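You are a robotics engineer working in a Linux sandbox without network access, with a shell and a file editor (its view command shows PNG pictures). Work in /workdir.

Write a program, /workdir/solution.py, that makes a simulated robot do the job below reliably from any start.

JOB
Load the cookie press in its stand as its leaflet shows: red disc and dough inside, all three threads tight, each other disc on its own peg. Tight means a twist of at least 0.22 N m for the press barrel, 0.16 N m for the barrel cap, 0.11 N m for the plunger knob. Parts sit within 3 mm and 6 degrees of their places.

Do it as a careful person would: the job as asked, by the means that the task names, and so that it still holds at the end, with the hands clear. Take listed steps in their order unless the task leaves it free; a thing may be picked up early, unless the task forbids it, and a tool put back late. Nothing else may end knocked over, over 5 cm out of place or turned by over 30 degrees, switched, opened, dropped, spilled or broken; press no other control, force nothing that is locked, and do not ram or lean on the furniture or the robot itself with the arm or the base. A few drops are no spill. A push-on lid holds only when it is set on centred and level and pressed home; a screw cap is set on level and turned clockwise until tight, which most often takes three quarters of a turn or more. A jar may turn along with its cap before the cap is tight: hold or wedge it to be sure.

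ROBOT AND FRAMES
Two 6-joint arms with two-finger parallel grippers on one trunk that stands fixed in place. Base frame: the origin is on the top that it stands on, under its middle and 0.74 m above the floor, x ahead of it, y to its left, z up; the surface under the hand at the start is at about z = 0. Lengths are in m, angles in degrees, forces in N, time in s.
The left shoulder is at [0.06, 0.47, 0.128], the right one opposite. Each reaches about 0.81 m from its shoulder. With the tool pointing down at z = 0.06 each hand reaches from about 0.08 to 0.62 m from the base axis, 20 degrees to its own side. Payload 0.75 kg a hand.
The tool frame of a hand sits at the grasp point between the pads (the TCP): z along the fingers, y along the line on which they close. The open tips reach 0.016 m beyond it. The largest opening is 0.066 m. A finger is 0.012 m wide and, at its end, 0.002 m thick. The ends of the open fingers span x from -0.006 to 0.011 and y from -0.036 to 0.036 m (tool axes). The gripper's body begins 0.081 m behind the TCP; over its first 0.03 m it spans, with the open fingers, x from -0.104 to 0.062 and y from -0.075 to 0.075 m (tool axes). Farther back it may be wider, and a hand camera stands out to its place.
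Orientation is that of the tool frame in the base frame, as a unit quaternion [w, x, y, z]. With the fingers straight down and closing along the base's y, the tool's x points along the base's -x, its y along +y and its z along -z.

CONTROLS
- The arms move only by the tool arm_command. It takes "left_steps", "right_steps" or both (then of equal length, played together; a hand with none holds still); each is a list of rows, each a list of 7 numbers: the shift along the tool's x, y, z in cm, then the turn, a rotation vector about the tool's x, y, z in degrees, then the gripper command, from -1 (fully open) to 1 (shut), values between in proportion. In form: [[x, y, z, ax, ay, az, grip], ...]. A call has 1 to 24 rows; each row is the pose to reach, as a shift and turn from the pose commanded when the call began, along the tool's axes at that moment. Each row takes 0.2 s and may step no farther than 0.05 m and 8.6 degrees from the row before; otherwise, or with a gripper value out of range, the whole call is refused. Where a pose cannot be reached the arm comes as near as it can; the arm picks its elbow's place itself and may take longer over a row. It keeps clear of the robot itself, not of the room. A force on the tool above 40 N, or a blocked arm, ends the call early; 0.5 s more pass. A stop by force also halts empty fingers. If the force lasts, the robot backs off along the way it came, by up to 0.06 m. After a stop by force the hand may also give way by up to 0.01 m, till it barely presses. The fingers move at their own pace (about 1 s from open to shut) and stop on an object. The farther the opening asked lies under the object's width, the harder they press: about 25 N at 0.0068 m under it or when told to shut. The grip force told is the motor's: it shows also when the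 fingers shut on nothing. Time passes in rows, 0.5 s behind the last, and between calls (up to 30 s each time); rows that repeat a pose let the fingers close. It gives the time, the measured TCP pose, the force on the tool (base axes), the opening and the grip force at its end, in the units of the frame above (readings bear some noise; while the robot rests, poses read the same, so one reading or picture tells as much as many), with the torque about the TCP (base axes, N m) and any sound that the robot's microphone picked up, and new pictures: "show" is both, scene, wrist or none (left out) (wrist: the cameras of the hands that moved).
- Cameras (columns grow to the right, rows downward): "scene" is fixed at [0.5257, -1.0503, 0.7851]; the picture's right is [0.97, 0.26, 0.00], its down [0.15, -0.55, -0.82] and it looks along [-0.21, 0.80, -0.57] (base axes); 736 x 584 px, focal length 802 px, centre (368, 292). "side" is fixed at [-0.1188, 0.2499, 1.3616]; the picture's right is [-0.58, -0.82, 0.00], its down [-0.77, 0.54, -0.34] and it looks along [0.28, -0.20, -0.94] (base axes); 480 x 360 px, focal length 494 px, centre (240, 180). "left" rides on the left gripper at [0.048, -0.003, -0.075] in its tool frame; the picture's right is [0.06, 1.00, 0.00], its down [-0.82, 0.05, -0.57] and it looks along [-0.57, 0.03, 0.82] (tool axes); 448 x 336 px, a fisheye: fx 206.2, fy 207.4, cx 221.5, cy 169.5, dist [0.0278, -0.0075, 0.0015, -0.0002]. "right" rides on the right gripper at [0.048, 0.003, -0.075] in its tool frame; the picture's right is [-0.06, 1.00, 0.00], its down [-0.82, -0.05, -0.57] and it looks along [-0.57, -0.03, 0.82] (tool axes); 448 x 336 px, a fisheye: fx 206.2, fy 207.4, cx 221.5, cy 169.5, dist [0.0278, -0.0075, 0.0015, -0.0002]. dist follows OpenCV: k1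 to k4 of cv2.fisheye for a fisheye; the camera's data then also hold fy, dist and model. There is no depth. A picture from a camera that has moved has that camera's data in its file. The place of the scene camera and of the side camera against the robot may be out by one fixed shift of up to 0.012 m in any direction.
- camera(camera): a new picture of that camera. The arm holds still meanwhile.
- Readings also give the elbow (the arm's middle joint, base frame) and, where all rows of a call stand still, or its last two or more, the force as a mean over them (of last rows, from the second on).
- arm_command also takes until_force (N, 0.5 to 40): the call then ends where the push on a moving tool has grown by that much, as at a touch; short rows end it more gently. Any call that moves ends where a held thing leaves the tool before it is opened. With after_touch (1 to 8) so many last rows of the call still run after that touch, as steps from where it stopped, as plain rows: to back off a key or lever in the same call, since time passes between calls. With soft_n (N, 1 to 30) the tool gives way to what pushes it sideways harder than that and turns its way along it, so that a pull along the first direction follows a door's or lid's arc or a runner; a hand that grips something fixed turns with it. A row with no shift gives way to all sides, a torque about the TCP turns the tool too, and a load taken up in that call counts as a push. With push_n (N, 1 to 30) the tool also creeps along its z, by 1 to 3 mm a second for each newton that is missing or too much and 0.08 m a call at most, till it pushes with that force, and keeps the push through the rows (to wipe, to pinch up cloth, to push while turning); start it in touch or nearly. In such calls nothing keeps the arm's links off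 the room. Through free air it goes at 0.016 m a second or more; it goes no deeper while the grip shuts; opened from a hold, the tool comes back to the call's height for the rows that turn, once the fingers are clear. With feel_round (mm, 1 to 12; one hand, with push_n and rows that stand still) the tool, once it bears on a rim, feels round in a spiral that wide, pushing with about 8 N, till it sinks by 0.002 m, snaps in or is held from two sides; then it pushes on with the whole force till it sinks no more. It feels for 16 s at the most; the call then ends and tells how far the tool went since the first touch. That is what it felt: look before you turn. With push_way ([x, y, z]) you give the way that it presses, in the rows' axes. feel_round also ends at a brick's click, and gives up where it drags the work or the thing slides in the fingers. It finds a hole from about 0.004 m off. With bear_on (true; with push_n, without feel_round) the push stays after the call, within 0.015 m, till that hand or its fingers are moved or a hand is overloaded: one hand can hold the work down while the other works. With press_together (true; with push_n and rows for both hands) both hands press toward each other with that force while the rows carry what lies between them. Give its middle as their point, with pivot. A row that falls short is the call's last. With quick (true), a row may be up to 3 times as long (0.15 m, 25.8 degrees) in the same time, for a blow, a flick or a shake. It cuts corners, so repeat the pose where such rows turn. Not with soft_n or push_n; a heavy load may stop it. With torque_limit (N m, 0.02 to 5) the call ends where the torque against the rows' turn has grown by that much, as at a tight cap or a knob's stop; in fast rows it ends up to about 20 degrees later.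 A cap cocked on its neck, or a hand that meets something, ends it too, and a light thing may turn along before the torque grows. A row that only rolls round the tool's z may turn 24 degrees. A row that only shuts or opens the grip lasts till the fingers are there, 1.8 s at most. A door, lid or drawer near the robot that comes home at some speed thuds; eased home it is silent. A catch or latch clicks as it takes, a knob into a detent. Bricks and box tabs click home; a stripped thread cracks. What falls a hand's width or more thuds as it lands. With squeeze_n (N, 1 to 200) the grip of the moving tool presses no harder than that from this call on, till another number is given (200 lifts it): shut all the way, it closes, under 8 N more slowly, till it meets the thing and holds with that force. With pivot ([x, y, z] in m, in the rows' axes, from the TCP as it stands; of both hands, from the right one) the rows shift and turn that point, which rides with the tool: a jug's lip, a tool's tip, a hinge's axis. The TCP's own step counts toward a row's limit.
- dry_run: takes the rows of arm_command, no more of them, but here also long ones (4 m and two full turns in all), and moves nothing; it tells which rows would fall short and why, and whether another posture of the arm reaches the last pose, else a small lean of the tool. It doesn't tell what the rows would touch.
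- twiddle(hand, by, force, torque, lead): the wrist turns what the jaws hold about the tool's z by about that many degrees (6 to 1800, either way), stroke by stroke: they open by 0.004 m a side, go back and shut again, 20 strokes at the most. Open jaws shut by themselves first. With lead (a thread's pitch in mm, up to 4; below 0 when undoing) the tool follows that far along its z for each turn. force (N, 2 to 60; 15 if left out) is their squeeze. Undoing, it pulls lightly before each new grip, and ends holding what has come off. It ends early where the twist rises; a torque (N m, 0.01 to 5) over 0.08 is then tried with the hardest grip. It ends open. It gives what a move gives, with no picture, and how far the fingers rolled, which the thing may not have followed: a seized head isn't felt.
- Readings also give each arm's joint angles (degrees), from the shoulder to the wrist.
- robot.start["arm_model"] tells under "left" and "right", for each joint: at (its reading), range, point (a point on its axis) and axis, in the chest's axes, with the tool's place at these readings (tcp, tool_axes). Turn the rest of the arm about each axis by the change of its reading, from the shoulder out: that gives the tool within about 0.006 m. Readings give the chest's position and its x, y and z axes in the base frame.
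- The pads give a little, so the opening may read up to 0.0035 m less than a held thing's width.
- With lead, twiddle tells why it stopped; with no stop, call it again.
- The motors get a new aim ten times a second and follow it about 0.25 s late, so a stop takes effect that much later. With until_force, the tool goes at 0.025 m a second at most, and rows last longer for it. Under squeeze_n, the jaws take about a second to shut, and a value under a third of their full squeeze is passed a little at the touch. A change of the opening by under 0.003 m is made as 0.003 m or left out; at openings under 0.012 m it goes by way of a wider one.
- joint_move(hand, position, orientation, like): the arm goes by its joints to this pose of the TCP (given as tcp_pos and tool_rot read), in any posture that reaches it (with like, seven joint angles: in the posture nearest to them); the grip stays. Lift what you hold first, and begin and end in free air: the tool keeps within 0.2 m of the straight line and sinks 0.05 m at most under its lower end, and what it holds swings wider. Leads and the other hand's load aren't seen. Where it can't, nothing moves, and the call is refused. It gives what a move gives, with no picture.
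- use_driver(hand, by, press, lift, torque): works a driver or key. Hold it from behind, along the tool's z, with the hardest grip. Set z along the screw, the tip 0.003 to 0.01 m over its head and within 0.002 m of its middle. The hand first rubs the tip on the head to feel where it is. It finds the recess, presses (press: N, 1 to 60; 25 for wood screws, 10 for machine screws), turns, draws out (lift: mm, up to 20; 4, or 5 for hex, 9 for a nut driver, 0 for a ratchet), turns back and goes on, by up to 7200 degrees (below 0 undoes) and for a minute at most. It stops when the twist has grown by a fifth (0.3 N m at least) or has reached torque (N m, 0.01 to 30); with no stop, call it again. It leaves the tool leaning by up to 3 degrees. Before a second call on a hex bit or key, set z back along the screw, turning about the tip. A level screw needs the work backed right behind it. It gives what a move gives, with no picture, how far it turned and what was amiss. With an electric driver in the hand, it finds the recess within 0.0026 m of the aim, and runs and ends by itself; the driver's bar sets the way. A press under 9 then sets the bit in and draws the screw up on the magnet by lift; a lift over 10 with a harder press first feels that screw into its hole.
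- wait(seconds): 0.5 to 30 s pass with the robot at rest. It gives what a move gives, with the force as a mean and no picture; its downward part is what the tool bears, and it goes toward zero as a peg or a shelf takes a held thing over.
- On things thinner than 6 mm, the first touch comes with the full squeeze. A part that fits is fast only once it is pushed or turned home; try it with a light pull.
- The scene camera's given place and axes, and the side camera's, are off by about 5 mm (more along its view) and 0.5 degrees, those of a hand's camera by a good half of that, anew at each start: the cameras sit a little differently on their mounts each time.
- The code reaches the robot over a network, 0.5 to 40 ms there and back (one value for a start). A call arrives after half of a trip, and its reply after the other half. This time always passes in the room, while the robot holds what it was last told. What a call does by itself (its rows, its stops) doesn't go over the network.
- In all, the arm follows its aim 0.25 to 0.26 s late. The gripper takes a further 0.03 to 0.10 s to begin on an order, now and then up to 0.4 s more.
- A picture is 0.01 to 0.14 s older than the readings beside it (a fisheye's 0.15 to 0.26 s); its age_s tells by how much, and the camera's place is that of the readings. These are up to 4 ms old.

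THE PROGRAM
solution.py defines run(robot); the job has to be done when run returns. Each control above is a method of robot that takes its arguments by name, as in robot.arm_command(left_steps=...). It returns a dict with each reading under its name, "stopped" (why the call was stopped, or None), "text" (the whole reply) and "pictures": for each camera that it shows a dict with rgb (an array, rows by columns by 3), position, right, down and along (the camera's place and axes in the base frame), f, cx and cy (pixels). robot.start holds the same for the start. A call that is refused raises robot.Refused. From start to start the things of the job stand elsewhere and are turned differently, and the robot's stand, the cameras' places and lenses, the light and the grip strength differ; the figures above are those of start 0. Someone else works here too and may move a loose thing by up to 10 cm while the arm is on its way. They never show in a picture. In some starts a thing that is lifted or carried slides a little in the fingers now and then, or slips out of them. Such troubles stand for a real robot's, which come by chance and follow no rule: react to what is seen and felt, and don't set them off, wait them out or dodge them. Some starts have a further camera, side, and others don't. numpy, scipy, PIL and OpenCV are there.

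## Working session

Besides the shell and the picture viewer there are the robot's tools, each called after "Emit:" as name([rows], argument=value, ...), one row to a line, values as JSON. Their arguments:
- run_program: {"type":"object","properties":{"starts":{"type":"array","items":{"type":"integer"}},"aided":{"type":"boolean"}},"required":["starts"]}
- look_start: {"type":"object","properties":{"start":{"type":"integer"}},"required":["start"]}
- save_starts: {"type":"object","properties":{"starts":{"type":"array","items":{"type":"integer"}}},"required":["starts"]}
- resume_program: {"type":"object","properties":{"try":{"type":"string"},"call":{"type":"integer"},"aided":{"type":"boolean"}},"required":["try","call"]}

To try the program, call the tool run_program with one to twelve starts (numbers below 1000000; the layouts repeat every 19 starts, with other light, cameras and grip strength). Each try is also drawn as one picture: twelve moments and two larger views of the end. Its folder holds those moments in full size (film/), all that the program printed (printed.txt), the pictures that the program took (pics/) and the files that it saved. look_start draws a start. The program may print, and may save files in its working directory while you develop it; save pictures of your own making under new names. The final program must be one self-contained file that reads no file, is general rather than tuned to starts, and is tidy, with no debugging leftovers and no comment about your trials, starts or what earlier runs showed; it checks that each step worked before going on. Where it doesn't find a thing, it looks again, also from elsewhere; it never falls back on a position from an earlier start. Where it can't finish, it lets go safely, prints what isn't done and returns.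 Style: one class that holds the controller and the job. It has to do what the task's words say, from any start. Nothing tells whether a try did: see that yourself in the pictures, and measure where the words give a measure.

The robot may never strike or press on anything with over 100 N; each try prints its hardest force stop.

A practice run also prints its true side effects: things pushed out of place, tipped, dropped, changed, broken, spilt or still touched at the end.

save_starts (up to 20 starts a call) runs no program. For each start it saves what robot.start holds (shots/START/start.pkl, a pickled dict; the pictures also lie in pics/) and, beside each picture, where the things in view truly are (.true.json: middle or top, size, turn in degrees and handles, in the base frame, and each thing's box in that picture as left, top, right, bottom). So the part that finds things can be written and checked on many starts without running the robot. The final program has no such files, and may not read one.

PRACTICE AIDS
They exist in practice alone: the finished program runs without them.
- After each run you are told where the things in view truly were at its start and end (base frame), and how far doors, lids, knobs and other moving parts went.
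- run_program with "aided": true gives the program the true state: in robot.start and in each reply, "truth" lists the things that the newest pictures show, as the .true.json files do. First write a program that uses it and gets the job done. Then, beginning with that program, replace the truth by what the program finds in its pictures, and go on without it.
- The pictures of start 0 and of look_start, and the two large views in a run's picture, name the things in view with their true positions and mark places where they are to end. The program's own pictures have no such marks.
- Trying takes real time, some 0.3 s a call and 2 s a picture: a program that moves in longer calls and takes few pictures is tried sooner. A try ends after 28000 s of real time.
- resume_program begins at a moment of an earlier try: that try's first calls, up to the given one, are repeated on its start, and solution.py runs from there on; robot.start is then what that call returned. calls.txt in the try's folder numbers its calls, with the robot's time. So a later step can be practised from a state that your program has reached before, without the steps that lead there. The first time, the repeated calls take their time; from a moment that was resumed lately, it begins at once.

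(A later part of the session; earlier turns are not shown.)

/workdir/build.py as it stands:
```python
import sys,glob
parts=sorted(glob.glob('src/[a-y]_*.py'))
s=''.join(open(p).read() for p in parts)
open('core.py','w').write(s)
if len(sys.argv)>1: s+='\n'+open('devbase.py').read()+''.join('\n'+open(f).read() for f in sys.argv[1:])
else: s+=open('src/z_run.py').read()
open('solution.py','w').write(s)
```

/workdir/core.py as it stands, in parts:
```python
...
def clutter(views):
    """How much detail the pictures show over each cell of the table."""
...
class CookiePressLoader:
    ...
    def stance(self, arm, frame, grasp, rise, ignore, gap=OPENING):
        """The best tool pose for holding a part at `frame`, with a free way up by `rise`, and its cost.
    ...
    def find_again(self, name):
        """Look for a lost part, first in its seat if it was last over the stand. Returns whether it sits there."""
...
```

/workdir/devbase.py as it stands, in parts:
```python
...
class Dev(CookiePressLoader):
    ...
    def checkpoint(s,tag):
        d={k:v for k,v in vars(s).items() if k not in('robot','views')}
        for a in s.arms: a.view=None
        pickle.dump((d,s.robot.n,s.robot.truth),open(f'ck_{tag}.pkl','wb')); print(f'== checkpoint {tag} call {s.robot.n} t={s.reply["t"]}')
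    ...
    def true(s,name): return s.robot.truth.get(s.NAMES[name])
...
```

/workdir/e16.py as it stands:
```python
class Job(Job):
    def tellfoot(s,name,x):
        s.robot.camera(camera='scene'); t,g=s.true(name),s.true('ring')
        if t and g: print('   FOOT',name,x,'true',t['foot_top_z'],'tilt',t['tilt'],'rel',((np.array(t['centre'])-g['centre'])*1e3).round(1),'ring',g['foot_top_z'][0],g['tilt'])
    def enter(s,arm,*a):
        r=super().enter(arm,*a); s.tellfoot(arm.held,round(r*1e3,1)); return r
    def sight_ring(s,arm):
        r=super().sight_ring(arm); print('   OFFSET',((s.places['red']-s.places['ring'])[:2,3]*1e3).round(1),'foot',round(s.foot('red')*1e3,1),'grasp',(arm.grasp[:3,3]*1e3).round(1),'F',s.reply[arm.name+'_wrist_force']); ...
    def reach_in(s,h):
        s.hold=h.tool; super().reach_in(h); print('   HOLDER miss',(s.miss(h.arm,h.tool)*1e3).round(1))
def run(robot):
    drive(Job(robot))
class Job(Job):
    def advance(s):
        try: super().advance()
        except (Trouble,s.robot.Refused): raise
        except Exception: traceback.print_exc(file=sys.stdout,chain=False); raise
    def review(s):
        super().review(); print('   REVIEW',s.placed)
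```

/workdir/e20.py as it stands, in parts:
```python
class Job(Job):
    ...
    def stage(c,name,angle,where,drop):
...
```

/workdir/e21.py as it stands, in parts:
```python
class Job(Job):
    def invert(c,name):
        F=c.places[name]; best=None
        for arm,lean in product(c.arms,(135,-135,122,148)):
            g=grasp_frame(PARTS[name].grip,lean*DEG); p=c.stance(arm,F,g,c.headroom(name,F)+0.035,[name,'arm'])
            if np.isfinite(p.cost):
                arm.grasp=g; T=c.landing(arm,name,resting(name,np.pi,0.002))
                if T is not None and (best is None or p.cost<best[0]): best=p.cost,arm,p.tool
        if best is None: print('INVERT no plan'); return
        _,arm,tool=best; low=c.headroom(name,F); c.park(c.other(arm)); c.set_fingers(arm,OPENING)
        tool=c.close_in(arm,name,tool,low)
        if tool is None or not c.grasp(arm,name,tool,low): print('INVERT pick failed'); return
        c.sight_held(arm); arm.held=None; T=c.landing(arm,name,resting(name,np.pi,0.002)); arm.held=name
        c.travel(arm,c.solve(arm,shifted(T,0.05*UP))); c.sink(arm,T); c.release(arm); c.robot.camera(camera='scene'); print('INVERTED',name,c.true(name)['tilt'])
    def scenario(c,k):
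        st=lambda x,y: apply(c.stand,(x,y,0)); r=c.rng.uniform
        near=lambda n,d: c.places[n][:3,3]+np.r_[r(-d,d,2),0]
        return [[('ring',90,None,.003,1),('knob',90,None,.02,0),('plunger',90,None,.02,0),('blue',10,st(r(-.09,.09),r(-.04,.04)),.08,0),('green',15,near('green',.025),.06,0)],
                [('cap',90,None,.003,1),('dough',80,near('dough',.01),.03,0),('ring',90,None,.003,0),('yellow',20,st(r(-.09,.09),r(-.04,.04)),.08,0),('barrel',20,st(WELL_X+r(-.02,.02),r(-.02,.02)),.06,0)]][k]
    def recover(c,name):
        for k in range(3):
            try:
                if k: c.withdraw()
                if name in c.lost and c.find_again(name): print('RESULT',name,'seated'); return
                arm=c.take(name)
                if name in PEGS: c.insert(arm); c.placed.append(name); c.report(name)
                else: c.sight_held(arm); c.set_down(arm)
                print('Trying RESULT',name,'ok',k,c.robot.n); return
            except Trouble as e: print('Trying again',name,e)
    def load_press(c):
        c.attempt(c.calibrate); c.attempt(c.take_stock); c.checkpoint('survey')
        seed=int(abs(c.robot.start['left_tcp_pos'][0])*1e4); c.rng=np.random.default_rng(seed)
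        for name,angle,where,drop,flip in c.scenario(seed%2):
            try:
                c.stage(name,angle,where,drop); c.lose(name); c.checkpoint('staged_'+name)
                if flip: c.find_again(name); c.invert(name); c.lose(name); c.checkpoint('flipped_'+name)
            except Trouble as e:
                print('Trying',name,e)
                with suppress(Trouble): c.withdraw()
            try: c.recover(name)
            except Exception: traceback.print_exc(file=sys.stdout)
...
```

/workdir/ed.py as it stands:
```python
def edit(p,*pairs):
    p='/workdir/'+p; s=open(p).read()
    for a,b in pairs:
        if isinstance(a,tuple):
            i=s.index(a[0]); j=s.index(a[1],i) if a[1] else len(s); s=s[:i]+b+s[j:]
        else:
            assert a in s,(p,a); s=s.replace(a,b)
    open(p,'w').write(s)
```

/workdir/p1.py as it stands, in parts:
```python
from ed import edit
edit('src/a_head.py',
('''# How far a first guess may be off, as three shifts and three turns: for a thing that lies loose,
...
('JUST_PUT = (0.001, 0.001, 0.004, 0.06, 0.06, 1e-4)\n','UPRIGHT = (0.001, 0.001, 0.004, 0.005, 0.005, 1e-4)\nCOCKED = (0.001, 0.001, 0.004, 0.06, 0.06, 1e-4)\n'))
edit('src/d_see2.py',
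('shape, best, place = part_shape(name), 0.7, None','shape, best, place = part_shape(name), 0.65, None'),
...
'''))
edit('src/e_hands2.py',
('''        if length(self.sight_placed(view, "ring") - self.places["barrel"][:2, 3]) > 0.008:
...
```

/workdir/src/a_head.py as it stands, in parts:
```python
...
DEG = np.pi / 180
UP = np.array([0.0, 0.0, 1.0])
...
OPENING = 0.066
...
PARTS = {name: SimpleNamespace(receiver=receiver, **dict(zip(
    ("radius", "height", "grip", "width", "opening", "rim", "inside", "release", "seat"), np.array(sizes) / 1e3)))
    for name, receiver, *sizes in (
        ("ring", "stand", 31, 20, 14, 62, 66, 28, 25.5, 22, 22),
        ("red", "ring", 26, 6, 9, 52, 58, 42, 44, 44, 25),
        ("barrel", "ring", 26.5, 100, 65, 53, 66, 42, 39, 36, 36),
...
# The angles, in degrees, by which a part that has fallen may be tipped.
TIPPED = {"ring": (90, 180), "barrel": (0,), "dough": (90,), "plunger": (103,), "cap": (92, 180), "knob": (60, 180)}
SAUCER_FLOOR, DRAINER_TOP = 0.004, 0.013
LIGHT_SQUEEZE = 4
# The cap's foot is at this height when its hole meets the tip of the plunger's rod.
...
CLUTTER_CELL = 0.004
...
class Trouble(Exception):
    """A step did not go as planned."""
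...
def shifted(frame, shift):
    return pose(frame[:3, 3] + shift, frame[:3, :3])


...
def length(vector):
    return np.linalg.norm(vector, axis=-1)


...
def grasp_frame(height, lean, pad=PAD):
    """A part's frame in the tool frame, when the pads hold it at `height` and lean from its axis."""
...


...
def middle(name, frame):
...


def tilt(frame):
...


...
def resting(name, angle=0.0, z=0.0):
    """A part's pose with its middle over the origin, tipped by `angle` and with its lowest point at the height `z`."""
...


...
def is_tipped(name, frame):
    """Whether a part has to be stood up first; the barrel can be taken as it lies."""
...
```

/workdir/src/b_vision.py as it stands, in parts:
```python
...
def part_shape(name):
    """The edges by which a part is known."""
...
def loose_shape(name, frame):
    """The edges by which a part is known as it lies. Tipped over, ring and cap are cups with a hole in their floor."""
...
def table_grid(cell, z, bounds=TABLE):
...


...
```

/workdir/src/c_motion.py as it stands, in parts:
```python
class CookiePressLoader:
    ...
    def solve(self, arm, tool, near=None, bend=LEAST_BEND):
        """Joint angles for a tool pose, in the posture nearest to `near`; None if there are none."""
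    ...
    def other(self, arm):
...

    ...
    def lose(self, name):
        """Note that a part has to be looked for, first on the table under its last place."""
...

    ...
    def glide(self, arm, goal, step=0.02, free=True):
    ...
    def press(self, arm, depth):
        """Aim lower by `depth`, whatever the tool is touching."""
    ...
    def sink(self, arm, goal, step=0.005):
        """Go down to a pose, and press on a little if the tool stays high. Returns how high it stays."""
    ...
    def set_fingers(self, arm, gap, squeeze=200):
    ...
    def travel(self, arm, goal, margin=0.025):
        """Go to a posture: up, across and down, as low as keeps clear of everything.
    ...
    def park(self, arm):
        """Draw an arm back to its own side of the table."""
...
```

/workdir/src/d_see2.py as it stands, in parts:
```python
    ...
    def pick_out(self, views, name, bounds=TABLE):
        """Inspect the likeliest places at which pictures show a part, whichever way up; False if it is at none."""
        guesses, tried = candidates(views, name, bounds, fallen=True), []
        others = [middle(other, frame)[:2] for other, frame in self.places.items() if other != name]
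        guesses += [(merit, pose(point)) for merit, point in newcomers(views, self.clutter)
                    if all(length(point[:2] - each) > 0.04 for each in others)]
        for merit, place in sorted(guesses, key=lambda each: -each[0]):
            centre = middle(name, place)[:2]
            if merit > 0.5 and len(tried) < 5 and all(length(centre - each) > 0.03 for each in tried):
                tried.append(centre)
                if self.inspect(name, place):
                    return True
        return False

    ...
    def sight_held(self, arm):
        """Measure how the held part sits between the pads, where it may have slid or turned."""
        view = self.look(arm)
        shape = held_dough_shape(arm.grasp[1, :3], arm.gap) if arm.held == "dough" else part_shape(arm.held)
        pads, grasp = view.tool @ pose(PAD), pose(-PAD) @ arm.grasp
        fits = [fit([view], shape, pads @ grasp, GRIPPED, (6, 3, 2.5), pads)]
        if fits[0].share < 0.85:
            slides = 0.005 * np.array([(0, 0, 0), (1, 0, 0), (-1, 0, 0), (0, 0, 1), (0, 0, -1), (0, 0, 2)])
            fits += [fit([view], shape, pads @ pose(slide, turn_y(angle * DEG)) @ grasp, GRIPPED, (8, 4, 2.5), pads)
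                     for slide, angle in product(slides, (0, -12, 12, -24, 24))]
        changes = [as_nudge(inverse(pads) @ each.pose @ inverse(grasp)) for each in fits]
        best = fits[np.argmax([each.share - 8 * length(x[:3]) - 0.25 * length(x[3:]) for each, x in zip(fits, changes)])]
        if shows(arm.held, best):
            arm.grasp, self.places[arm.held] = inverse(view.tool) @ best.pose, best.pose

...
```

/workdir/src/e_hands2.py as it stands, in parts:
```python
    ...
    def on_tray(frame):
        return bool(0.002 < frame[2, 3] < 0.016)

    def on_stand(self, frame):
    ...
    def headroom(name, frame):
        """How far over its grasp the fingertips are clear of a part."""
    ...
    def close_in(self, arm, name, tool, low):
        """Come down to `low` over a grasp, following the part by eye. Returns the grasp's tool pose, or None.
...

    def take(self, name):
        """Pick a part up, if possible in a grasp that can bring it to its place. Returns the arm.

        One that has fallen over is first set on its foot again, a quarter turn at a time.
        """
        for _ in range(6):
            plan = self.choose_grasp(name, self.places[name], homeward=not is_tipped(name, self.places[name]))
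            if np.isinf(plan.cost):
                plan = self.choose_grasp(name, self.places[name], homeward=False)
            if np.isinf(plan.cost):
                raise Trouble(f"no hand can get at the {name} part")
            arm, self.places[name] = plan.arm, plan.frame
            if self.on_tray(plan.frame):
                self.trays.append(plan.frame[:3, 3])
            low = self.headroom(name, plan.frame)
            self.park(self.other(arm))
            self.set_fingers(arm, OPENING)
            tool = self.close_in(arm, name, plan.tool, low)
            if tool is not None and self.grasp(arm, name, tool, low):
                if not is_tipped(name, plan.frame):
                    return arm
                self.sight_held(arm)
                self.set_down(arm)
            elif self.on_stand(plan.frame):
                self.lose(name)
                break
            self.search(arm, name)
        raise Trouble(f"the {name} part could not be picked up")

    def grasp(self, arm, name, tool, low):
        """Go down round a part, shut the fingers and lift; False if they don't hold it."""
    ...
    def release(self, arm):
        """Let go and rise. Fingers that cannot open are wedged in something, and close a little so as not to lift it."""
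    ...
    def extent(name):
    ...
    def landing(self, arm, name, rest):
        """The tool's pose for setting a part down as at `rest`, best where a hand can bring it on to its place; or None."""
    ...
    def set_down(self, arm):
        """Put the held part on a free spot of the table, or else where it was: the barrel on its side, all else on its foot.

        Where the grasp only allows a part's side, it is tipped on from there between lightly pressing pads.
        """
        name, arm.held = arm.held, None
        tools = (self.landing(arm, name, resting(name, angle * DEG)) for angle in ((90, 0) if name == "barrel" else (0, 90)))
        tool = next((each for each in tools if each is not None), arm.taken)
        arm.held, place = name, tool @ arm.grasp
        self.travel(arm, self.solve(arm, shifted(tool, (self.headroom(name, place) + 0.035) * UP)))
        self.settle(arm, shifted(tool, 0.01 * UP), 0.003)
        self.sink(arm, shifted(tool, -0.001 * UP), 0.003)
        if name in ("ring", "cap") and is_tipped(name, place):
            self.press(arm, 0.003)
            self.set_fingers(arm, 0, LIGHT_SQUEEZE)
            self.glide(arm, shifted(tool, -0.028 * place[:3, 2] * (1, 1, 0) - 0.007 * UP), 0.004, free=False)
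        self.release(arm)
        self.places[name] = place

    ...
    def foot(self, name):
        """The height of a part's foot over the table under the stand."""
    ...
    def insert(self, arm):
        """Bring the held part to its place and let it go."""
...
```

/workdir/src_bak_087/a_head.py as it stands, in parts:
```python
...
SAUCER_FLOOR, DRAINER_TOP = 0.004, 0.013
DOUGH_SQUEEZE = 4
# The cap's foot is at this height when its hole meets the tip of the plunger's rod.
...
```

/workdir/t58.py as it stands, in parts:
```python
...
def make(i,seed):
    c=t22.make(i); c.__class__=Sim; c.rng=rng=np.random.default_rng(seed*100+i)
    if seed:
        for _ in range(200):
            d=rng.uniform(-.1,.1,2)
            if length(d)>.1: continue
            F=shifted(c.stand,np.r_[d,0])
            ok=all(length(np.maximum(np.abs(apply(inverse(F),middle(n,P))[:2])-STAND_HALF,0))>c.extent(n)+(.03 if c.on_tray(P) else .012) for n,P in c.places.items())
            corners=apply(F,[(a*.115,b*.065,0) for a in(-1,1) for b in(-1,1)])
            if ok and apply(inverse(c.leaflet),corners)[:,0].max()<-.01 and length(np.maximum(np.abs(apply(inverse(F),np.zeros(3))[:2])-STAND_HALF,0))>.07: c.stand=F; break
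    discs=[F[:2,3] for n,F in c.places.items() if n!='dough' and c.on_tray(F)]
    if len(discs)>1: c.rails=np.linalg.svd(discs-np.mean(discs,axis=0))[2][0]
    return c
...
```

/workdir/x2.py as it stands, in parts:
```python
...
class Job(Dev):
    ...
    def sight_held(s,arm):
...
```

```bash
cd /workdir; python3 - <<'EOF'
import sys; sys.path.insert(0,'/workdir')
from ed import edit
edit('src/e_hands2.py',('return bool(0.002 < frame[2, 3] < 0.016)','return 0.002 < frame[2, 3] < 0.016 and tilt(frame) < 45 * DEG'))
edit('e21.py',(('    def invert(','    def recover('),'''    def invert(c,name):
        F=c.places[name]; best=None
        for arm,lean in product(c.arms,(45,52)):
            g=grasp_frame(PARTS[name].grip,lean*DEG); p=c.stance(arm,F,g,c.headroom(name,F)+0.035,[name,'arm'])
            if np.isfinite(p.cost) and (best is None or p.cost<best[0]): best=p.cost,arm,p.tool
        if best is None: raise Trouble('INVERT no plan')
        _,arm,tool=best; low=c.headroom(name,F); c.park(c.other(arm)); c.set_fingers(arm,OPENING)
        tool=c.close_in(arm,name,tool,low)
        if tool is None or not c.grasp(arm,name,tool,low): raise Trouble('INVERT pick failed')
        c.sight_held(arm); arm.held=None; T=c.landing(arm,name,resting(name,np.pi/2)); arm.held=name
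        if T is None: raise Trouble('INVERT no landing')
        c.travel(arm,c.solve(arm,shifted(T,0.07*UP))); c.sink(arm,T); c.press(arm,.004); c.set_fingers(arm,0,4)
        c.glide(arm,shifted(T,0.028*(T@arm.grasp)[:3,2]-0.009*UP),0.004,free=False)
        c.release(arm); c.robot.camera(camera='scene'); c.robot.camera(camera=arm.name); print('INVERTED',name,c.true(name)['tilt'])
    def scenario(c,k):
        return [[('ring',90,None,.003,1),('cap',90,None,.02,1),('knob',90,None,.02,1)]]*2 and [('ring',90,None,.003,1),('cap',90,None,.02,1),('knob',90,None,.02,1)]
'''),
('''                c.stage(name,angle,where,drop); c.lose(name); c.checkpoint('staged_'+name)
                if flip: c.find_again(name); c.invert(name)''','''                if flip: c.invert(name)'''),('for k in range(3):','for k in range(1):'))
EOF
python3 build.py x2.py e16.py e20.py e21.py
```

```text
(no output)
```

Emit:
run_program(starts=[2,6,11,14], aided=true)

```text
start 2: the program ran to its end; ended at 666 s after 519 calls; force stops 0; side effects: none; picture: runs/089_start2/film.png
truly, at the start (base frame, m): press stand middle [0.312, 0.003, 0.028], turned -91.0 degrees; nose ring middle [0.168, -0.015, 0.01], turned -60.0 degrees; blue disc middle [0.245, -0.319, 0.016], turned -77.0 degrees; red disc middle [0.317, -0.303, 0.016], turned -77.0 degrees; green disc middle [0.389, -0.286, 0.016], turned -77.0 degrees; yellow disc middle [0.461, -0.27, 0.016], turned -77.0 degrees; chilled dough log middle [0.275, 0.29, 0.034], turned -90.0 degrees; press plunger middle [0.22, 0.41, 0.045], turned 17.0 degrees; press barrel middle [0.283, 0.188, 0.026], turned 43.0 degrees; barrel cap middle [0.168, 0.118, 0.009], turned 169.0 degrees; plunger knob middle [0.391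, 0.309, 0.016], turned 86.0 degrees; white saucer middle [0.275, 0.29, 0.007], turned -90.0 degrees; ribbed drainer middle [0.353, -0.295, 0.007], turned -77.0 degrees; press leaflet middle [0.634, 0.02, 0.133], turned -90.0 degrees; cake pillar middle [0.357, -0.53, 0.05], turned -90.0 degrees; sugar bee middle [0.305, -0.53, 0.038], turned 0.0 degrees
truly, at the end (base frame, m): press stand middle [0.312, 0.003, 0.028], turned -91.0 degrees; nose ring middle [0.397, 0.171, 0.01], turned 59.0 degrees; blue disc middle [0.245, -0.319, 0.016], turned -77.0 degrees; red disc middle [0.317, -0.303, 0.016], turned -77.0 degrees; green disc middle [0.389, -0.286, 0.016], turned -77.0 degrees; yellow disc middle [0.461, -0.27, 0.016], turned -77.0 degrees; chilled dough log middle [0.275, 0.29, 0.034], turned -90.0 degrees; press plunger middle [0.22, 0.41, 0.045], turned 17.0 degrees; press barrel middle [0.283, 0.188, 0.026], turned 43.0 degrees; barrel cap middle [0.184, 0.086, 0.009], turned 76.0 degrees; plunger knob middle [0.457, 0.079, 0.016], turned 144.0 degrees; sugar bee middle [0.253, -0.53, 0.038], turned 0.0 degrees; sugar bee middle [0.305, -0.53, 0.038], turned 0.0 degrees; cake pillar middle [0.357, -0.53, 0.05], turned -90.0 degrees; sugar bee middle [0.253, -0.585, 0.038], turned 0.0 degrees; sugar bee middle [0.305, -0.585, 0.038], turned 0.0 degrees
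Trying RESULT ring ok 0 240
Trying RESULT cap ok 0 446
Trying knob the left arm cannot reach [ 0.16 -0.03  0.02]
Trying RESULT knob ok 0 511
Not done: put the ring part, put the red part, put the barrel part, screw the barrel part, put the dough part, put the plunger part, put the cap part,
  TRUTH 
real 663 calls 516 t 665.7

start 6: the program ran to its end; ended at 715 s after 554 calls; force stops 0; side effects: none; picture: runs/089_start6/film.png
truly, at the start (base frame, m): press stand middle [0.321, -0.058, 0.028], turned 16.0 degrees; nose ring middle [0.04, 0.137, 0.01], turned 18.0 degrees; blue disc middle [0.088, -0.23, 0.016], turned -97.0 degrees; red disc middle [0.161, -0.239, 0.016], turned -97.0 degrees; green disc middle [0.235, -0.248, 0.016], turned -97.0 degrees; yellow disc middle [0.308, -0.256, 0.016], turned -97.0 degrees; chilled dough log middle [0.241, 0.235, 0.034], turned -85.0 degrees; press plunger middle [0.418, 0.242, 0.045], turned -28.0 degrees; press barrel middle [0.222, 0.378, 0.026], turned -125.0 degrees; barrel cap middle [0.381, 0.114, 0.009], turned -34.0 degrees; plunger knob middle [0.113, -0.035, 0.016], turned -75.0 degrees; white saucer middle [0.241, 0.235, 0.007], turned -85.0 degrees; ribbed drainer middle [0.198, -0.243, 0.007], turned -97.0 degrees; press leaflet middle [0.576, -0.017, 0.133], turned -90.0 degrees
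truly, at the end (base frame, m): press stand middle [0.322, -0.058, 0.028], turned 16.0 degrees; nose ring middle [0.155, -0.119, 0.01], turned -72.0 degrees; blue disc middle [0.088, -0.231, 0.016], turned -97.0 degrees; red disc middle [0.161, -0.239, 0.016], turned -97.0 degrees; green disc middle [0.235, -0.248, 0.016], turned -97.0 degrees; yellow disc middle [0.308, -0.256, 0.016], turned -97.0 degrees; chilled dough log middle [0.241, 0.235, 0.034], turned -85.0 degrees; press plunger middle [0.418, 0.242, 0.045], turned -28.0 degrees; press barrel middle [0.222, 0.378, 0.026], turned -125.0 degrees; barrel cap middle [0.187, 0.026, 0.009], turned -131.0 degrees; plunger knob middle [0.278, 0.055, 0.016], turned -89.0 degrees; cake pillar middle [0.307, -0.58, 0.05], turned -90.0 degrees; sugar bee middle [0.255, -0.58, 0.038], turned 0.0 degrees; sugar bee middle [0.203, -0.58, 0.038], turned 0.0 degrees; cake pillar middle [0.307, -0.635, 0.05], turned -90.0 degrees; sugar bee middle [0.255, -0.635, 0.038], turned 0.0 degrees
Trying RESULT ring ok 0 291
Trying RESULT cap ok 0 423
Trying RESULT knob ok 0 544
Not done: put the ring part, put the red part, put the barrel part, screw the barrel part, put the dough part, put the plunger part, put the cap part,
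  TRUTH 
real 731 calls 549 t 714.6

start 11: the program ran to its end; ended at 1285 s after 984 calls; force stops 0; side effects: none; picture: runs/089_start11/film.png
truly, at the start (base frame, m): press stand middle [0.291, -0.025, 0.028], turned -90.0 degrees; nose ring middle [0.11, 0.094, 0.01], turned 129.0 degrees; blue disc middle [0.331, -0.27, 0.016], turned -86.0 degrees; red disc middle [0.405, -0.265, 0.016], turned -86.0 degrees; green disc middle [0.479, -0.259, 0.016], turned -86.0 degrees; yellow disc middle [0.553, -0.254, 0.016], turned -86.0 degrees; chilled dough log middle [0.177, 0.259, 0.034], turned -91.0 degrees; press plunger middle [0.417, 0.217, 0.045], turned -175.0 degrees; press barrel middle [0.58, 0.308, 0.026], turned -4.0 degrees; barrel cap middle [0.446, 0.101, 0.009], turned -70.0 degrees; plunger knob middle [0.443, -0.114, 0.016], turned 74.0 degrees; cake pillar middle [0.357, -0.64, 0.05], turned -90.0 degrees; sugar bee middle [0.305, -0.64, 0.038], turned 0.0 degrees; sugar bee middle [0.253, -0.64, 0.038], turned 0.0 degrees; cake pillar middle [0.357, -0.585, 0.05], turned -90.0 degrees; sugar bee middle [0.305, -0.585, 0.038], turned 0.0 degrees
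truly, at the end (base frame, m): 
Trying RESULT ring ok 0 234
Trying again cap the cap part could not be picked up
Trying RESULT knob ok 0 971
Not done: put the ring part, put the red part, put the barrel part, screw the barrel part, put the dough part, put the plunger part, put the cap part,
  TRUTH 
real 1246 calls 976 t 1285.0

start 14: the program ran to its end; ended at 1062 s after 795 calls; force stops 0; side effects: none; picture: runs/089_start14/film.png
truly, at the start (base frame, m): press stand middle [0.192, -0.065, 0.028], turned -65.0 degrees; nose ring middle [0.14, 0.145, 0.01], turned 114.0 degrees; blue disc middle [0.235, -0.277, 0.016], turned -88.0 degrees; red disc middle [0.309, -0.274, 0.016], turned -88.0 degrees; green disc middle [0.383, -0.271, 0.016], turned -88.0 degrees; yellow disc middle [0.457, -0.268, 0.016], turned -88.0 degrees; chilled dough log middle [0.314, 0.242, 0.034], turned -87.0 degrees; press plunger middle [0.437, 0.222, 0.045], turned -118.0 degrees; press barrel middle [0.388, 0.06, 0.026], turned 10.0 degrees; barrel cap middle [0.391, -0.033, 0.009], turned 92.0 degrees; plunger knob middle [0.465, -0.121, 0.016], turned -58.0 degrees; ribbed drainer middle [0.346, -0.272, 0.007], turned -88.0 degrees; white saucer middle [0.314, 0.242, 0.007], turned -87.0 degrees; press leaflet middle [0.612, 0.11, 0.133], turned -88.0 degrees; cake pillar middle [0.357, -0.53, 0.05], turned -90.0 degrees; sugar bee middle [0.305, -0.53, 0.038], turned 0.0 degrees
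truly, at the end (base frame, m): press stand middle [0.192, -0.065, 0.028], turned -65.0 degrees; nose ring middle [0.096, 0.09, 0.01], turned -101.0 degrees; blue disc middle [0.235, -0.277, 0.016], turned -88.0 degrees; red disc middle [0.309, -0.274, 0.016], turned -88.0 degrees; green disc middle [0.383, -0.271, 0.016], turned -88.0 degrees; yellow disc middle [0.457, -0.268, 0.016], turned -88.0 degrees; chilled dough log middle [0.314, 0.242, 0.034], turned -87.0 degrees; press plunger middle [0.437, 0.222, 0.045], turned -118.0 degrees; press barrel middle [0.388, 0.06, 0.026], turned 10.0 degrees; barrel cap middle [0.192, 0.111, 0.009], turned -96.0 degrees; plunger knob middle [0.093, -0.121, 0.016], turned -13.0 degrees; sugar bee middle [0.305, -0.53, 0.038], turned 0.0 degrees; sugar bee middle [0.253, -0.53, 0.038], turned 0.0 degrees; cake pillar middle [0.357, -0.53, 0.05], turned -90.0 degrees; sugar bee middle [0.305, -0.585, 0.038], turned 0.0 degrees; sugar bee middle [0.253, -0.585, 0.038], turned 0.0 degrees
Trying RESULT ring ok 0 258
Trying RESULT cap ok 0 427
Trying again knob the knob part could not be picked up
Not done: put the ring part, put the red part, put the barrel part, screw the barrel part, put the dough part, put the plunger part, put the cap part,
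  TRUTH 
real 976 calls 789 t 1061.8
```

```bash
cd /workdir; for s in 2 6 11 14; do echo "== $s"; grep -h "STAGED\|INSPECT\|INVERT\|SET DOWN\|grasp \|plan \|Trying\|None tilt\|Error" runs/089_start$s/log.txt | cut -c1-150; done
```

```text
== 2
   [131] grasp ring True gap 60.2
INVERTED ring 90
   [166] INSPECT ring True 0.81 views 3 guess err [ 18. -25. -21.] err [7.1 7.5 0.3] tilt 90 90
 plan ring 1.14 right lean 45
   [183] grasp ring True gap 60.6
   [195] SET DOWN ring tilt 0 0 err [ 6. -0. -0.]
   [213] INSPECT ring True 0.94 views 3 guess err [8.  6.3 0. ] err [5.8 8.  0.9] tilt 0 0
 plan ring 0.03 left lean 0
   [227] grasp ring True gap 60.6
   [240] SET DOWN ring tilt 0 0 err [3. 9. 0.]
Trying RESULT ring ok 0 240
   [255] grasp cap True gap 60.0
INVERTED cap 180
   [284] INSPECT cap True 0.93 views 3 guess err [ 8.   2.  -0.5] err [8.1 2.7 0.3] tilt 178 180
 plan cap 3.39 left lean -135
   [301] grasp cap True gap 61.0
   [314] SET DOWN cap tilt 90 90 err [  4.  -16.   -0.6]
   [329] INSPECT cap True 0.94 views 3 guess err [  4.1 -35.1 -22.5] err [  3.8 -35.1 -21.9] tilt 177 90
 plan cap 3.33 right lean -135
   [348] grasp cap True gap 61.2
   [363] SET DOWN cap tilt 90 90 err [15.  35.  -0.6]
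   [380] INSPECT cap True 0.98 views 3 guess err [ 6.5  7.9 -0.4] err [6.8 8.4 0.1] tilt 90 90
 plan cap 1.22 left lean 45
   [394] grasp cap True gap 60.5
   [407] SET DOWN cap tilt 0 0 err [ 6.   1.  -0.5]
   [422] INSPECT cap True 0.96 views 3 guess err [ 6.9  1.9 -0.5] err [ 6.4  2.1 -0.9] tilt 1 0
 plan cap 0.1 left lean 0
   [436] grasp cap True gap 61.0
   [446] SET DOWN cap tilt 0 0 err [ 6.   4.  -0.5]
Trying RESULT cap ok 0 446
   [462] grasp knob True gap 38.2
Trying knob the left arm cannot reach [ 0.16 -0.03  0.02]
   [482] SET DOWN knob tilt 0 0 err [ 5.   8.  -0.5]
 plan knob 0.35 left lean 30
   [500] grasp knob True gap 38.2
   [511] SET DOWN knob tilt 0 0 err [ 3.  11.  -0.5]
Trying RESULT knob ok 0 511
== 6
   [130] grasp ring True gap 60.1
INVERTED ring 92
   [167] INSPECT ring False 0.38 views 3 guess err [-192.  132.  -21.] err [-164.2  117.2   30.1] tilt 72 92
   [224] INSPECT ring True 0.85 views 3 guess err [  8.  -8. -21.] err [ 5.8 -0.8 -0. ] tilt 92 92
 plan ring 1.02 right lean 58
   [239] grasp ring True gap 60.1
   [253] SET DOWN ring tilt 0 0 err [ 3. -2. -0.]
   [269] INSPECT ring True 0.85 views 3 guess err [ 6.  -0.9  0. ] err [ 5.4 -0.5  1.3] tilt 0 0
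 plan ring 0.02 right lean 0
   [282] grasp ring True gap 60.1
   [291] SET DOWN ring tilt 0 0 err [ 5. -1.  0.]
Trying RESULT ring ok 0 291
   [308] grasp cap True gap 60.9
INVERTED cap 90
   [344] INSPECT cap True 0.98 views 3 guess err [ 6.4  0.2 -0.4] err [ 5.  1. -0.] tilt 90 90
 plan cap 1.24 right lean 45
   [363] grasp cap True gap 60.1
   [375] SET DOWN cap tilt 0 0 err [ 5.  -1.  -0.5]
   [394] INSPECT cap True 0.98 views 3 guess err [ 4.9  0.4 -0.5] err [ 4.4  0.5 -1. ] tilt 1 0
 plan cap 1.07 left lean 15
   [410] grasp cap True gap 60.3
   [423] SET DOWN cap tilt 0 0 err [ 3.   4.  -0.5]
Trying RESULT cap ok 0 423
   [443] grasp knob True gap 38.4
INVERTED knob 90
   [478] INSPECT knob True 0.61 views 3 guess err [-1.  -4.  -4.5] err [ 3.6  0.6 -0. ] tilt 71 90
 plan knob 1.43 left lean 45
   [492] grasp knob True gap 38.6
   [505] SET DOWN knob tilt 0 0 err [-5.  -3.  -0.5]
   [520] INSPECT knob True 0.9 views 3 guess err [ 5.5  1.3 -0.5] err [ 5.1  1.2 -0.1] tilt 1 0
 plan knob 0.44 left lean 20
   [533] grasp knob True gap 38.6
   [544] SET DOWN knob tilt 0 0 err [ 2.   5.  -0.5]
Trying RESULT knob ok 0 544
== 11
   [136] grasp ring True gap 60.1
INVERTED ring 90
   [165] INSPECT ring True 0.78 views 3 guess err [ 13.  18. -21.] err [0.1 1.8 0.3] tilt 89 90
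 plan ring 0.89 left lean 58
   [179] grasp ring True gap 60.1
   [194] SET DOWN ring tilt 0 0 err [-3.  4.  0.]
   [210] INSPECT ring True 0.91 views 3 guess err [0.4 1.9 0. ] err [0.4 2.4 0.9] tilt 1 0
 plan ring 0.04 left lean 0
   [224] grasp ring True gap 60.8
   [234] SET DOWN ring tilt 0 0 err [ 0.  4. -0.]
Trying RESULT ring ok 0 234
   [254] grasp cap True gap 60.1
INVERTED cap 90
   [286] INSPECT cap True 0.98 views 3 guess err [ 1.4  1.7 -0.4] err [0.6 1.6 0.6] tilt 90 90
 plan cap 1.97 left lean 75
   [304] grasp cap True gap 60.5
   [317] SET DOWN cap tilt 90 90 err [  2.  -22.   -0.6]
   [332] INSPECT cap True 0.98 views 3 guess err [ 0.4  3.2 -0.4] err [ 0.6  2.8 -0.6] tilt 91 90
 plan cap 2.4 left lean 75
   [347] grasp cap True gap 60.5
   [358] SET DOWN cap tilt 90 180 err [ -4.  -60.   21.4]
   [373] INSPECT cap False 0.32 views 3 guess err [-0.3  2.  -0.5] err [ 0.2  2.1 -0.3] tilt 177 180
   [392] INSPECT cap False 0.05 views 3 guess err [-200.  -140.    -0.5] err [-231.  -183.4   -2.9] tilt 173 180
   [404] INSPECT cap False 0.13 views 3 guess err [150.2 -43.6  21.6] err [156.4 -53.   25.1] tilt 91 180
   [461] INSPECT cap True 0.96 views 3 guess err [-62.6  34.2  -0.5] err [-61.8  34.5  -0.2] tilt 178 180
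 plan cap 3.28 left lean -135
   [476] grasp cap True gap 60.5
   [490] SET DOWN cap tilt 90 90 err [  3.  -22.   -0.6]
   [507] INSPECT cap True 0.94 views 3 guess err [  1.  -27.  -22.5] err [ -0.3 -26.1 -22.3] tilt 179 90
 plan cap 3.52 left lean -135
   [527] grasp cap True gap 59.8
   [539] SET DOWN cap tilt 90 180 err [-7.   5.  21.4]
   [560] INSPECT cap True 0.98 views 3 guess err [ 0.4  0.1 -0.5] err [ 0.6  2.5 -0.3] tilt 179 180
 plan cap 3.48 right lean -135
   [573] grasp cap True gap 60.5
   [589] SET DOWN cap tilt 90 95 err [26.   8.  -0.6]
   [605] INSPECT cap True 0.95 views 3 guess err [-0.1  1.4 -0.4] err [-0.2  0.7  0.5] tilt 96 96
 plan cap 1.37 right lean 58
   [621] grasp cap False gap 65.9
   [636] INSPECT cap True 0.96 views 3 guess err [ 0.4  1.7 -0.5] err [0.5 1.5 0.2] tilt 178 180
Trying again cap the cap part could not be picked up
   [651] grasp knob True gap 38.5
INVERTED knob 0
   [685] INSPECT knob False 0.52 views 3 guess err [-162.4  259.4   -1.7] err [-163.3  262.1   -8.8] tilt 177 0
   [696] INSPECT knob True 0.66 views 3 guess err [-24.4 186.9  -1.7] err [-27.8 186.9   8.2] tilt 172 0
 plan knob 3.04 right lean 135
   [717] grasp knob False gap 65.9
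   [738] INSPECT knob False 0.5 views 3 guess err [-199.   314.    -0.5] err [-159.5  271.4    5.3] tilt 58 0
   [750] INSPECT knob False 0.35 views 3 guess err [-71.  -82.   -0.5] err [ -27.7 -104.9   37.2] tilt 51 0
   [762] INSPECT knob False 0.52 views 3 guess err [-51.  190.   -0.5] err [-23.2 189.1   6.5] tilt 174 0
   [771] INSPECT knob False 0.34 views 3 guess err [-115.   150.    -0.5] err [-146.1  167.9   32.8] tilt 66 0
   [786] INSPECT knob False 0.1 views 3 guess err [-247.   482.    -0.5] err [-221.5  521.3   30.3] tilt 178 0
   [844] INSPECT knob False 0.53 views 3 guess err [-163.5  262.1   -1.7] err [-163.5  261.8   -8.5] tilt 173 0
   [855] INSPECT knob True 0.65 views 3 guess err [-22.3 186.1  -0.5] err [-25.  189.4   7.5] tilt 166 0
 plan knob 2.92 right lean 135
   [875] grasp knob False gap 65.9
   [897] INSPECT knob True 0.59 views 3 guess err [ -3.  150.   -0.5] err [-21.4 191.    8. ] tilt 167 0
 plan knob 3.33 left lean -135
   [916] grasp knob True gap 38.2
   [928] SET DOWN knob tilt 90 0 err [-13.  114.    3.9]
   [945] INSPECT knob True 0.91 views 3 guess err [-11.7 119.9  -0.5] err [-12.2 120.2   0.5] tilt 2 0
 plan knob 0.22 left lean 30
   [958] grasp knob True gap 38.2
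   [971] SET DOWN knob tilt 0 0 err [-43.  174.   -0.5]
Trying RESULT knob ok 0 971
== 14
   [136] grasp ring True gap 60.5
INVERTED ring 90
   [175] INSPECT ring False 0.37 views 3 guess err [-160. -102.  -21.] err [-123.2 -113.    22. ] tilt 70 90
   [187] INSPECT ring True 0.79 views 3 guess err [ 4.8 -1.9 -0.2] err [ 4.6 -1.6  0. ] tilt 91 90
 plan ring 1.32 left lean 45
   [204] grasp ring True gap 59.8
   [215] SET DOWN ring tilt 0 0 err [ 5.  4. -0.]
   [230] INSPECT ring True 0.86 views 3 guess err [ 3.4 -2.2  0. ] err [ 4.2 -2.3  1.1] tilt 0 0
 plan ring 0.04 left lean 0
   [247] grasp ring True gap 59.8
   [258] SET DOWN ring tilt 0 0 err [ 4. -0.  0.]
Trying RESULT ring ok 0 258
   [279] grasp cap True gap 60.1
INVERTED cap 180
   [314] INSPECT cap True 0.97 views 3 guess err [ 9.2 -0.4 -0.5] err [ 4.5 -0.9  0.3] tilt 179 180
 plan cap 3.54 left lean -135
   [329] grasp cap True gap 60.1
   [345] SET DOWN cap tilt 90 90 err [26.  -1.   0.4]
   [360] INSPECT cap True 0.92 views 3 guess err [ 4.2 -1.7  0.6] err [ 4.  -1.5  0.6] tilt 90 90
 plan cap 0.89 left lean 45
   [378] grasp cap True gap 60.1
   [388] SET DOWN cap tilt 0 0 err [ 4.   1.  -0.5]
   [403] INSPECT cap True 0.98 views 3 guess err [ 4.2 -0.9 -0.5] err [ 4.5 -1.  -0.6] tilt 0 0
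 plan cap 0.04 left lean 0
   [416] grasp cap True gap 60.8
   [427] SET DOWN cap tilt 0 0 err [ 2.  -0.  -0.5]
Trying RESULT cap ok 0 427
   [443] grasp knob True gap 39.1
INVERTED knob 114
   [472] INSPECT knob True 0.88 views 3 guess err [42.4  1.8 -7.7] err [41.5  3.  -5.8] tilt 179 114
 plan knob 3.91 right lean -135
   [499] grasp knob True gap 38.1
   [509] SET DOWN knob tilt 90 90 err [ 5.   2.  -0.1]
   [530] INSPECT knob False 0.33 views 3 guess err [-145.   166.    -4.5] err [-103.   162.    28.6] tilt 58 90
   [541] INSPECT knob False 0.44 views 2 guess err [-165.   218.    -4.5] err [-141.7  170.9   32.9] tilt 34 90
   [556] INSPECT knob True 0.61 views 3 guess err [-5.  -6.  -4.5] err [ 6.6 -1.  -1.5] tilt 75 90
 plan knob 1.57 right lean 58
   [570] grasp knob True gap 38.4
   [583] SET DOWN knob tilt 90 90 err [ 5.  -0.  -0.1]
   [598] INSPECT knob True 0.86 views 3 guess err [ 6.8  0.6 -3.2] err [ 5.9 -0.1 -0.5] tilt 90 90
 plan knob 2.06 right lean 75
   [614] grasp knob True gap 38.4
   [625] SET DOWN knob tilt 90 90 err [ 3.   1.  -0.1]
   [642] INSPECT knob False 0.36 views 2 guess err [-133.   141.    -4.5] err [-143.2  134.1   -4.7] tilt 174 90
   [657] INSPECT knob True 0.68 views 3 guess err [-5.   1.  -4.5] err [5.9 0.7 5.1] tilt 171 90
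 plan knob 3.89 right lean -135
   [673] grasp knob True gap 36.6
   [684] SET DOWN knob tilt 90 180 err [0.  3.  3.9]
   [699] INSPECT knob True 0.93 views 3 guess err [ 5.6 -0.7 -1.7] err [ 4.6 -0.6 -0. ] tilt 179 180
 plan knob 3.64 right lean -135
   [717] grasp knob True gap 38.4
   [729] SET DOWN knob tilt 90 90 err [ 6.  -7.  -0.1]
   [744] INSPECT knob True 0.89 views 3 guess err [ 6.3 -0.5 -3.2] err [ 5.2 -0.7  0.1] tilt 88 90
 plan knob 1.44 right lean 58
   [757] grasp knob True gap 38.4
   [769] SET DOWN knob tilt 0 0 err [ 7.   1.  -0.5]
   [784] INSPECT knob True 0.9 views 3 guess err [ 5.1 -0.3 -0.5] err [ 5.4 -0.5 -0.3] tilt 3 0
Trying again knob the knob part could not be picked up
```

```bash
cd /workdir; cat > /tmp/p.py <<'EOF'
import sys; sys.path.insert(0,'/workdir')
from ed import edit
edit('src/a_head.py',('"knob": (60, 180)','"knob": (60, 90, 180)'),('LIGHT_SQUEEZE','DOUGH_SQUEEZE'))
edit('src/e_hands2.py',
('''the barrel on its side, all else on its foot.

        Where the grasp only allows a part's side, it is tipped on from there between lightly pressing pads.
        """''','''the barrel on its side, all else on its foot.

        If the grasp doesn't allow that, it is put down a quarter turn from there.
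        """'''),
(('''        if name in ("ring", "cap") and is_tipped(name, place):''','''        self.release(arm)
        self.places[name] = place'''),''),('LIGHT_SQUEEZE','DOUGH_SQUEEZE'),
('''            if self.on_tray(plan.frame):
                self.trays.append(plan.frame[:3, 3])
''','''            self.vacate(name)
'''),
('''    def take(self, name):''','''    def vacate(self, name):
        """Note what a part leaves behind: a tray, or bare table."""
        frame = self.places[name]
        if self.on_tray(frame):
            self.trays.append(frame[:3, 3])
        elif not self.on_stand(frame):
            self.clutter[length((table_grid(CLUTTER_CELL, 0) - middle(name, frame))[..., :2]) < self.extent(name) + 0.025] = 0

    def take(self, name):'''))
edit('src/d_see2.py',
('''if arm.held == "dough" else part_shape(arm.held)''','''if arm.held == "dough" else loose_shape(arm.held, self.places[arm.held])'''),
('''        for merit, place in sorted(guesses''','''        guesses += [(0.6, self.places[name])] if name in self.places else []
        for merit, place in sorted(guesses'''))
EOF
python3 /tmp/p.py; python3 build.py x2.py e16.py; sed -i 's/    if seed:$/    c.clutter=np.zeros(table_grid(CLUTTER_CELL,0).shape[:2])\n    if seed:/' t58.py; export OMP_NUM_THREADS=1; (timeout 550 python3 t59.py "range(19)" "[0]" > o1.txt 2>&1 &  timeout 550 python3 t59.py "range(19)" "[1]" > o2.txt 2>&1; wait); cat o1.txt o2.txt | cut -c1-200; df -h . | tail -1
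```

```text
0 0 well [ 0.27 -0.08] 6s
1 0 well [ 0.35 -0.05] 5s
2 0 well [0.31 0.07] 4s
3 0 well [0.31 0.05] 5s
4 0 well [0.31 0.1 ] 5s
5 0 well [0.3  0.01] 6s
6 0 well [ 0.26 -0.08] 6s
7 0 well [0.44 0.03] 5s
8 0 well [ 0.46 -0.11] 4s
9 0 well [ 0.31 -0.02] 5s
10 0 well [ 0.17 -0.01] 6s
11 0 well [0.29 0.04] 5s
12 0 well [ 0.31 -0.11] 4s
13 0 well [ 0.17 -0.06] 6s
14 0 well [ 0.16 -0.  ] 6s
15 0 well [ 0.21 -0.  ] 7s
16 0 well [ 0.15 -0.11] 6s
17 0 well [0.31 0.05] 5s
18 0 well [0.26 0.1 ] 6s
0 1 well [ 0.34 -0.06] 5s
1 1 well [ 0.33 -0.07] 5s
2 1 well [0.38 0.03] 5s
3 1 well [ 0.27 -0.01] 5s
4 1 well [0.25 0.02] 5s
5 1 well [ 0.28 -0.04] 6s
6 1 well [ 0.26 -0.04] 5s
7 1 well [ 0.4  -0.01] 4s
8 1 well [ 0.47 -0.1 ] 4s
9 1 well [0.32 0.05] 5s
10 1 well [0.17 0.02] 6s
11 1 well [ 0.22 -0.02] 6s
12 1 well [ 0.38 -0.16] 4s 
     put knob: the left hand cannot bring the knob part to its place @put>insert>aim_at_home x1
13 1 well [ 0.17 -0.12] 4s
14 1 well [0.15 0.04] 7s
15 1 well [ 0.19 -0.07] 6s
16 1 well [ 0.15 -0.09] 5s
17 1 well [0.33 0.02] 5s
18 1 well [0.25 0.18] 5s
/dev/vda        252G  3.5G   78G   5% /
```

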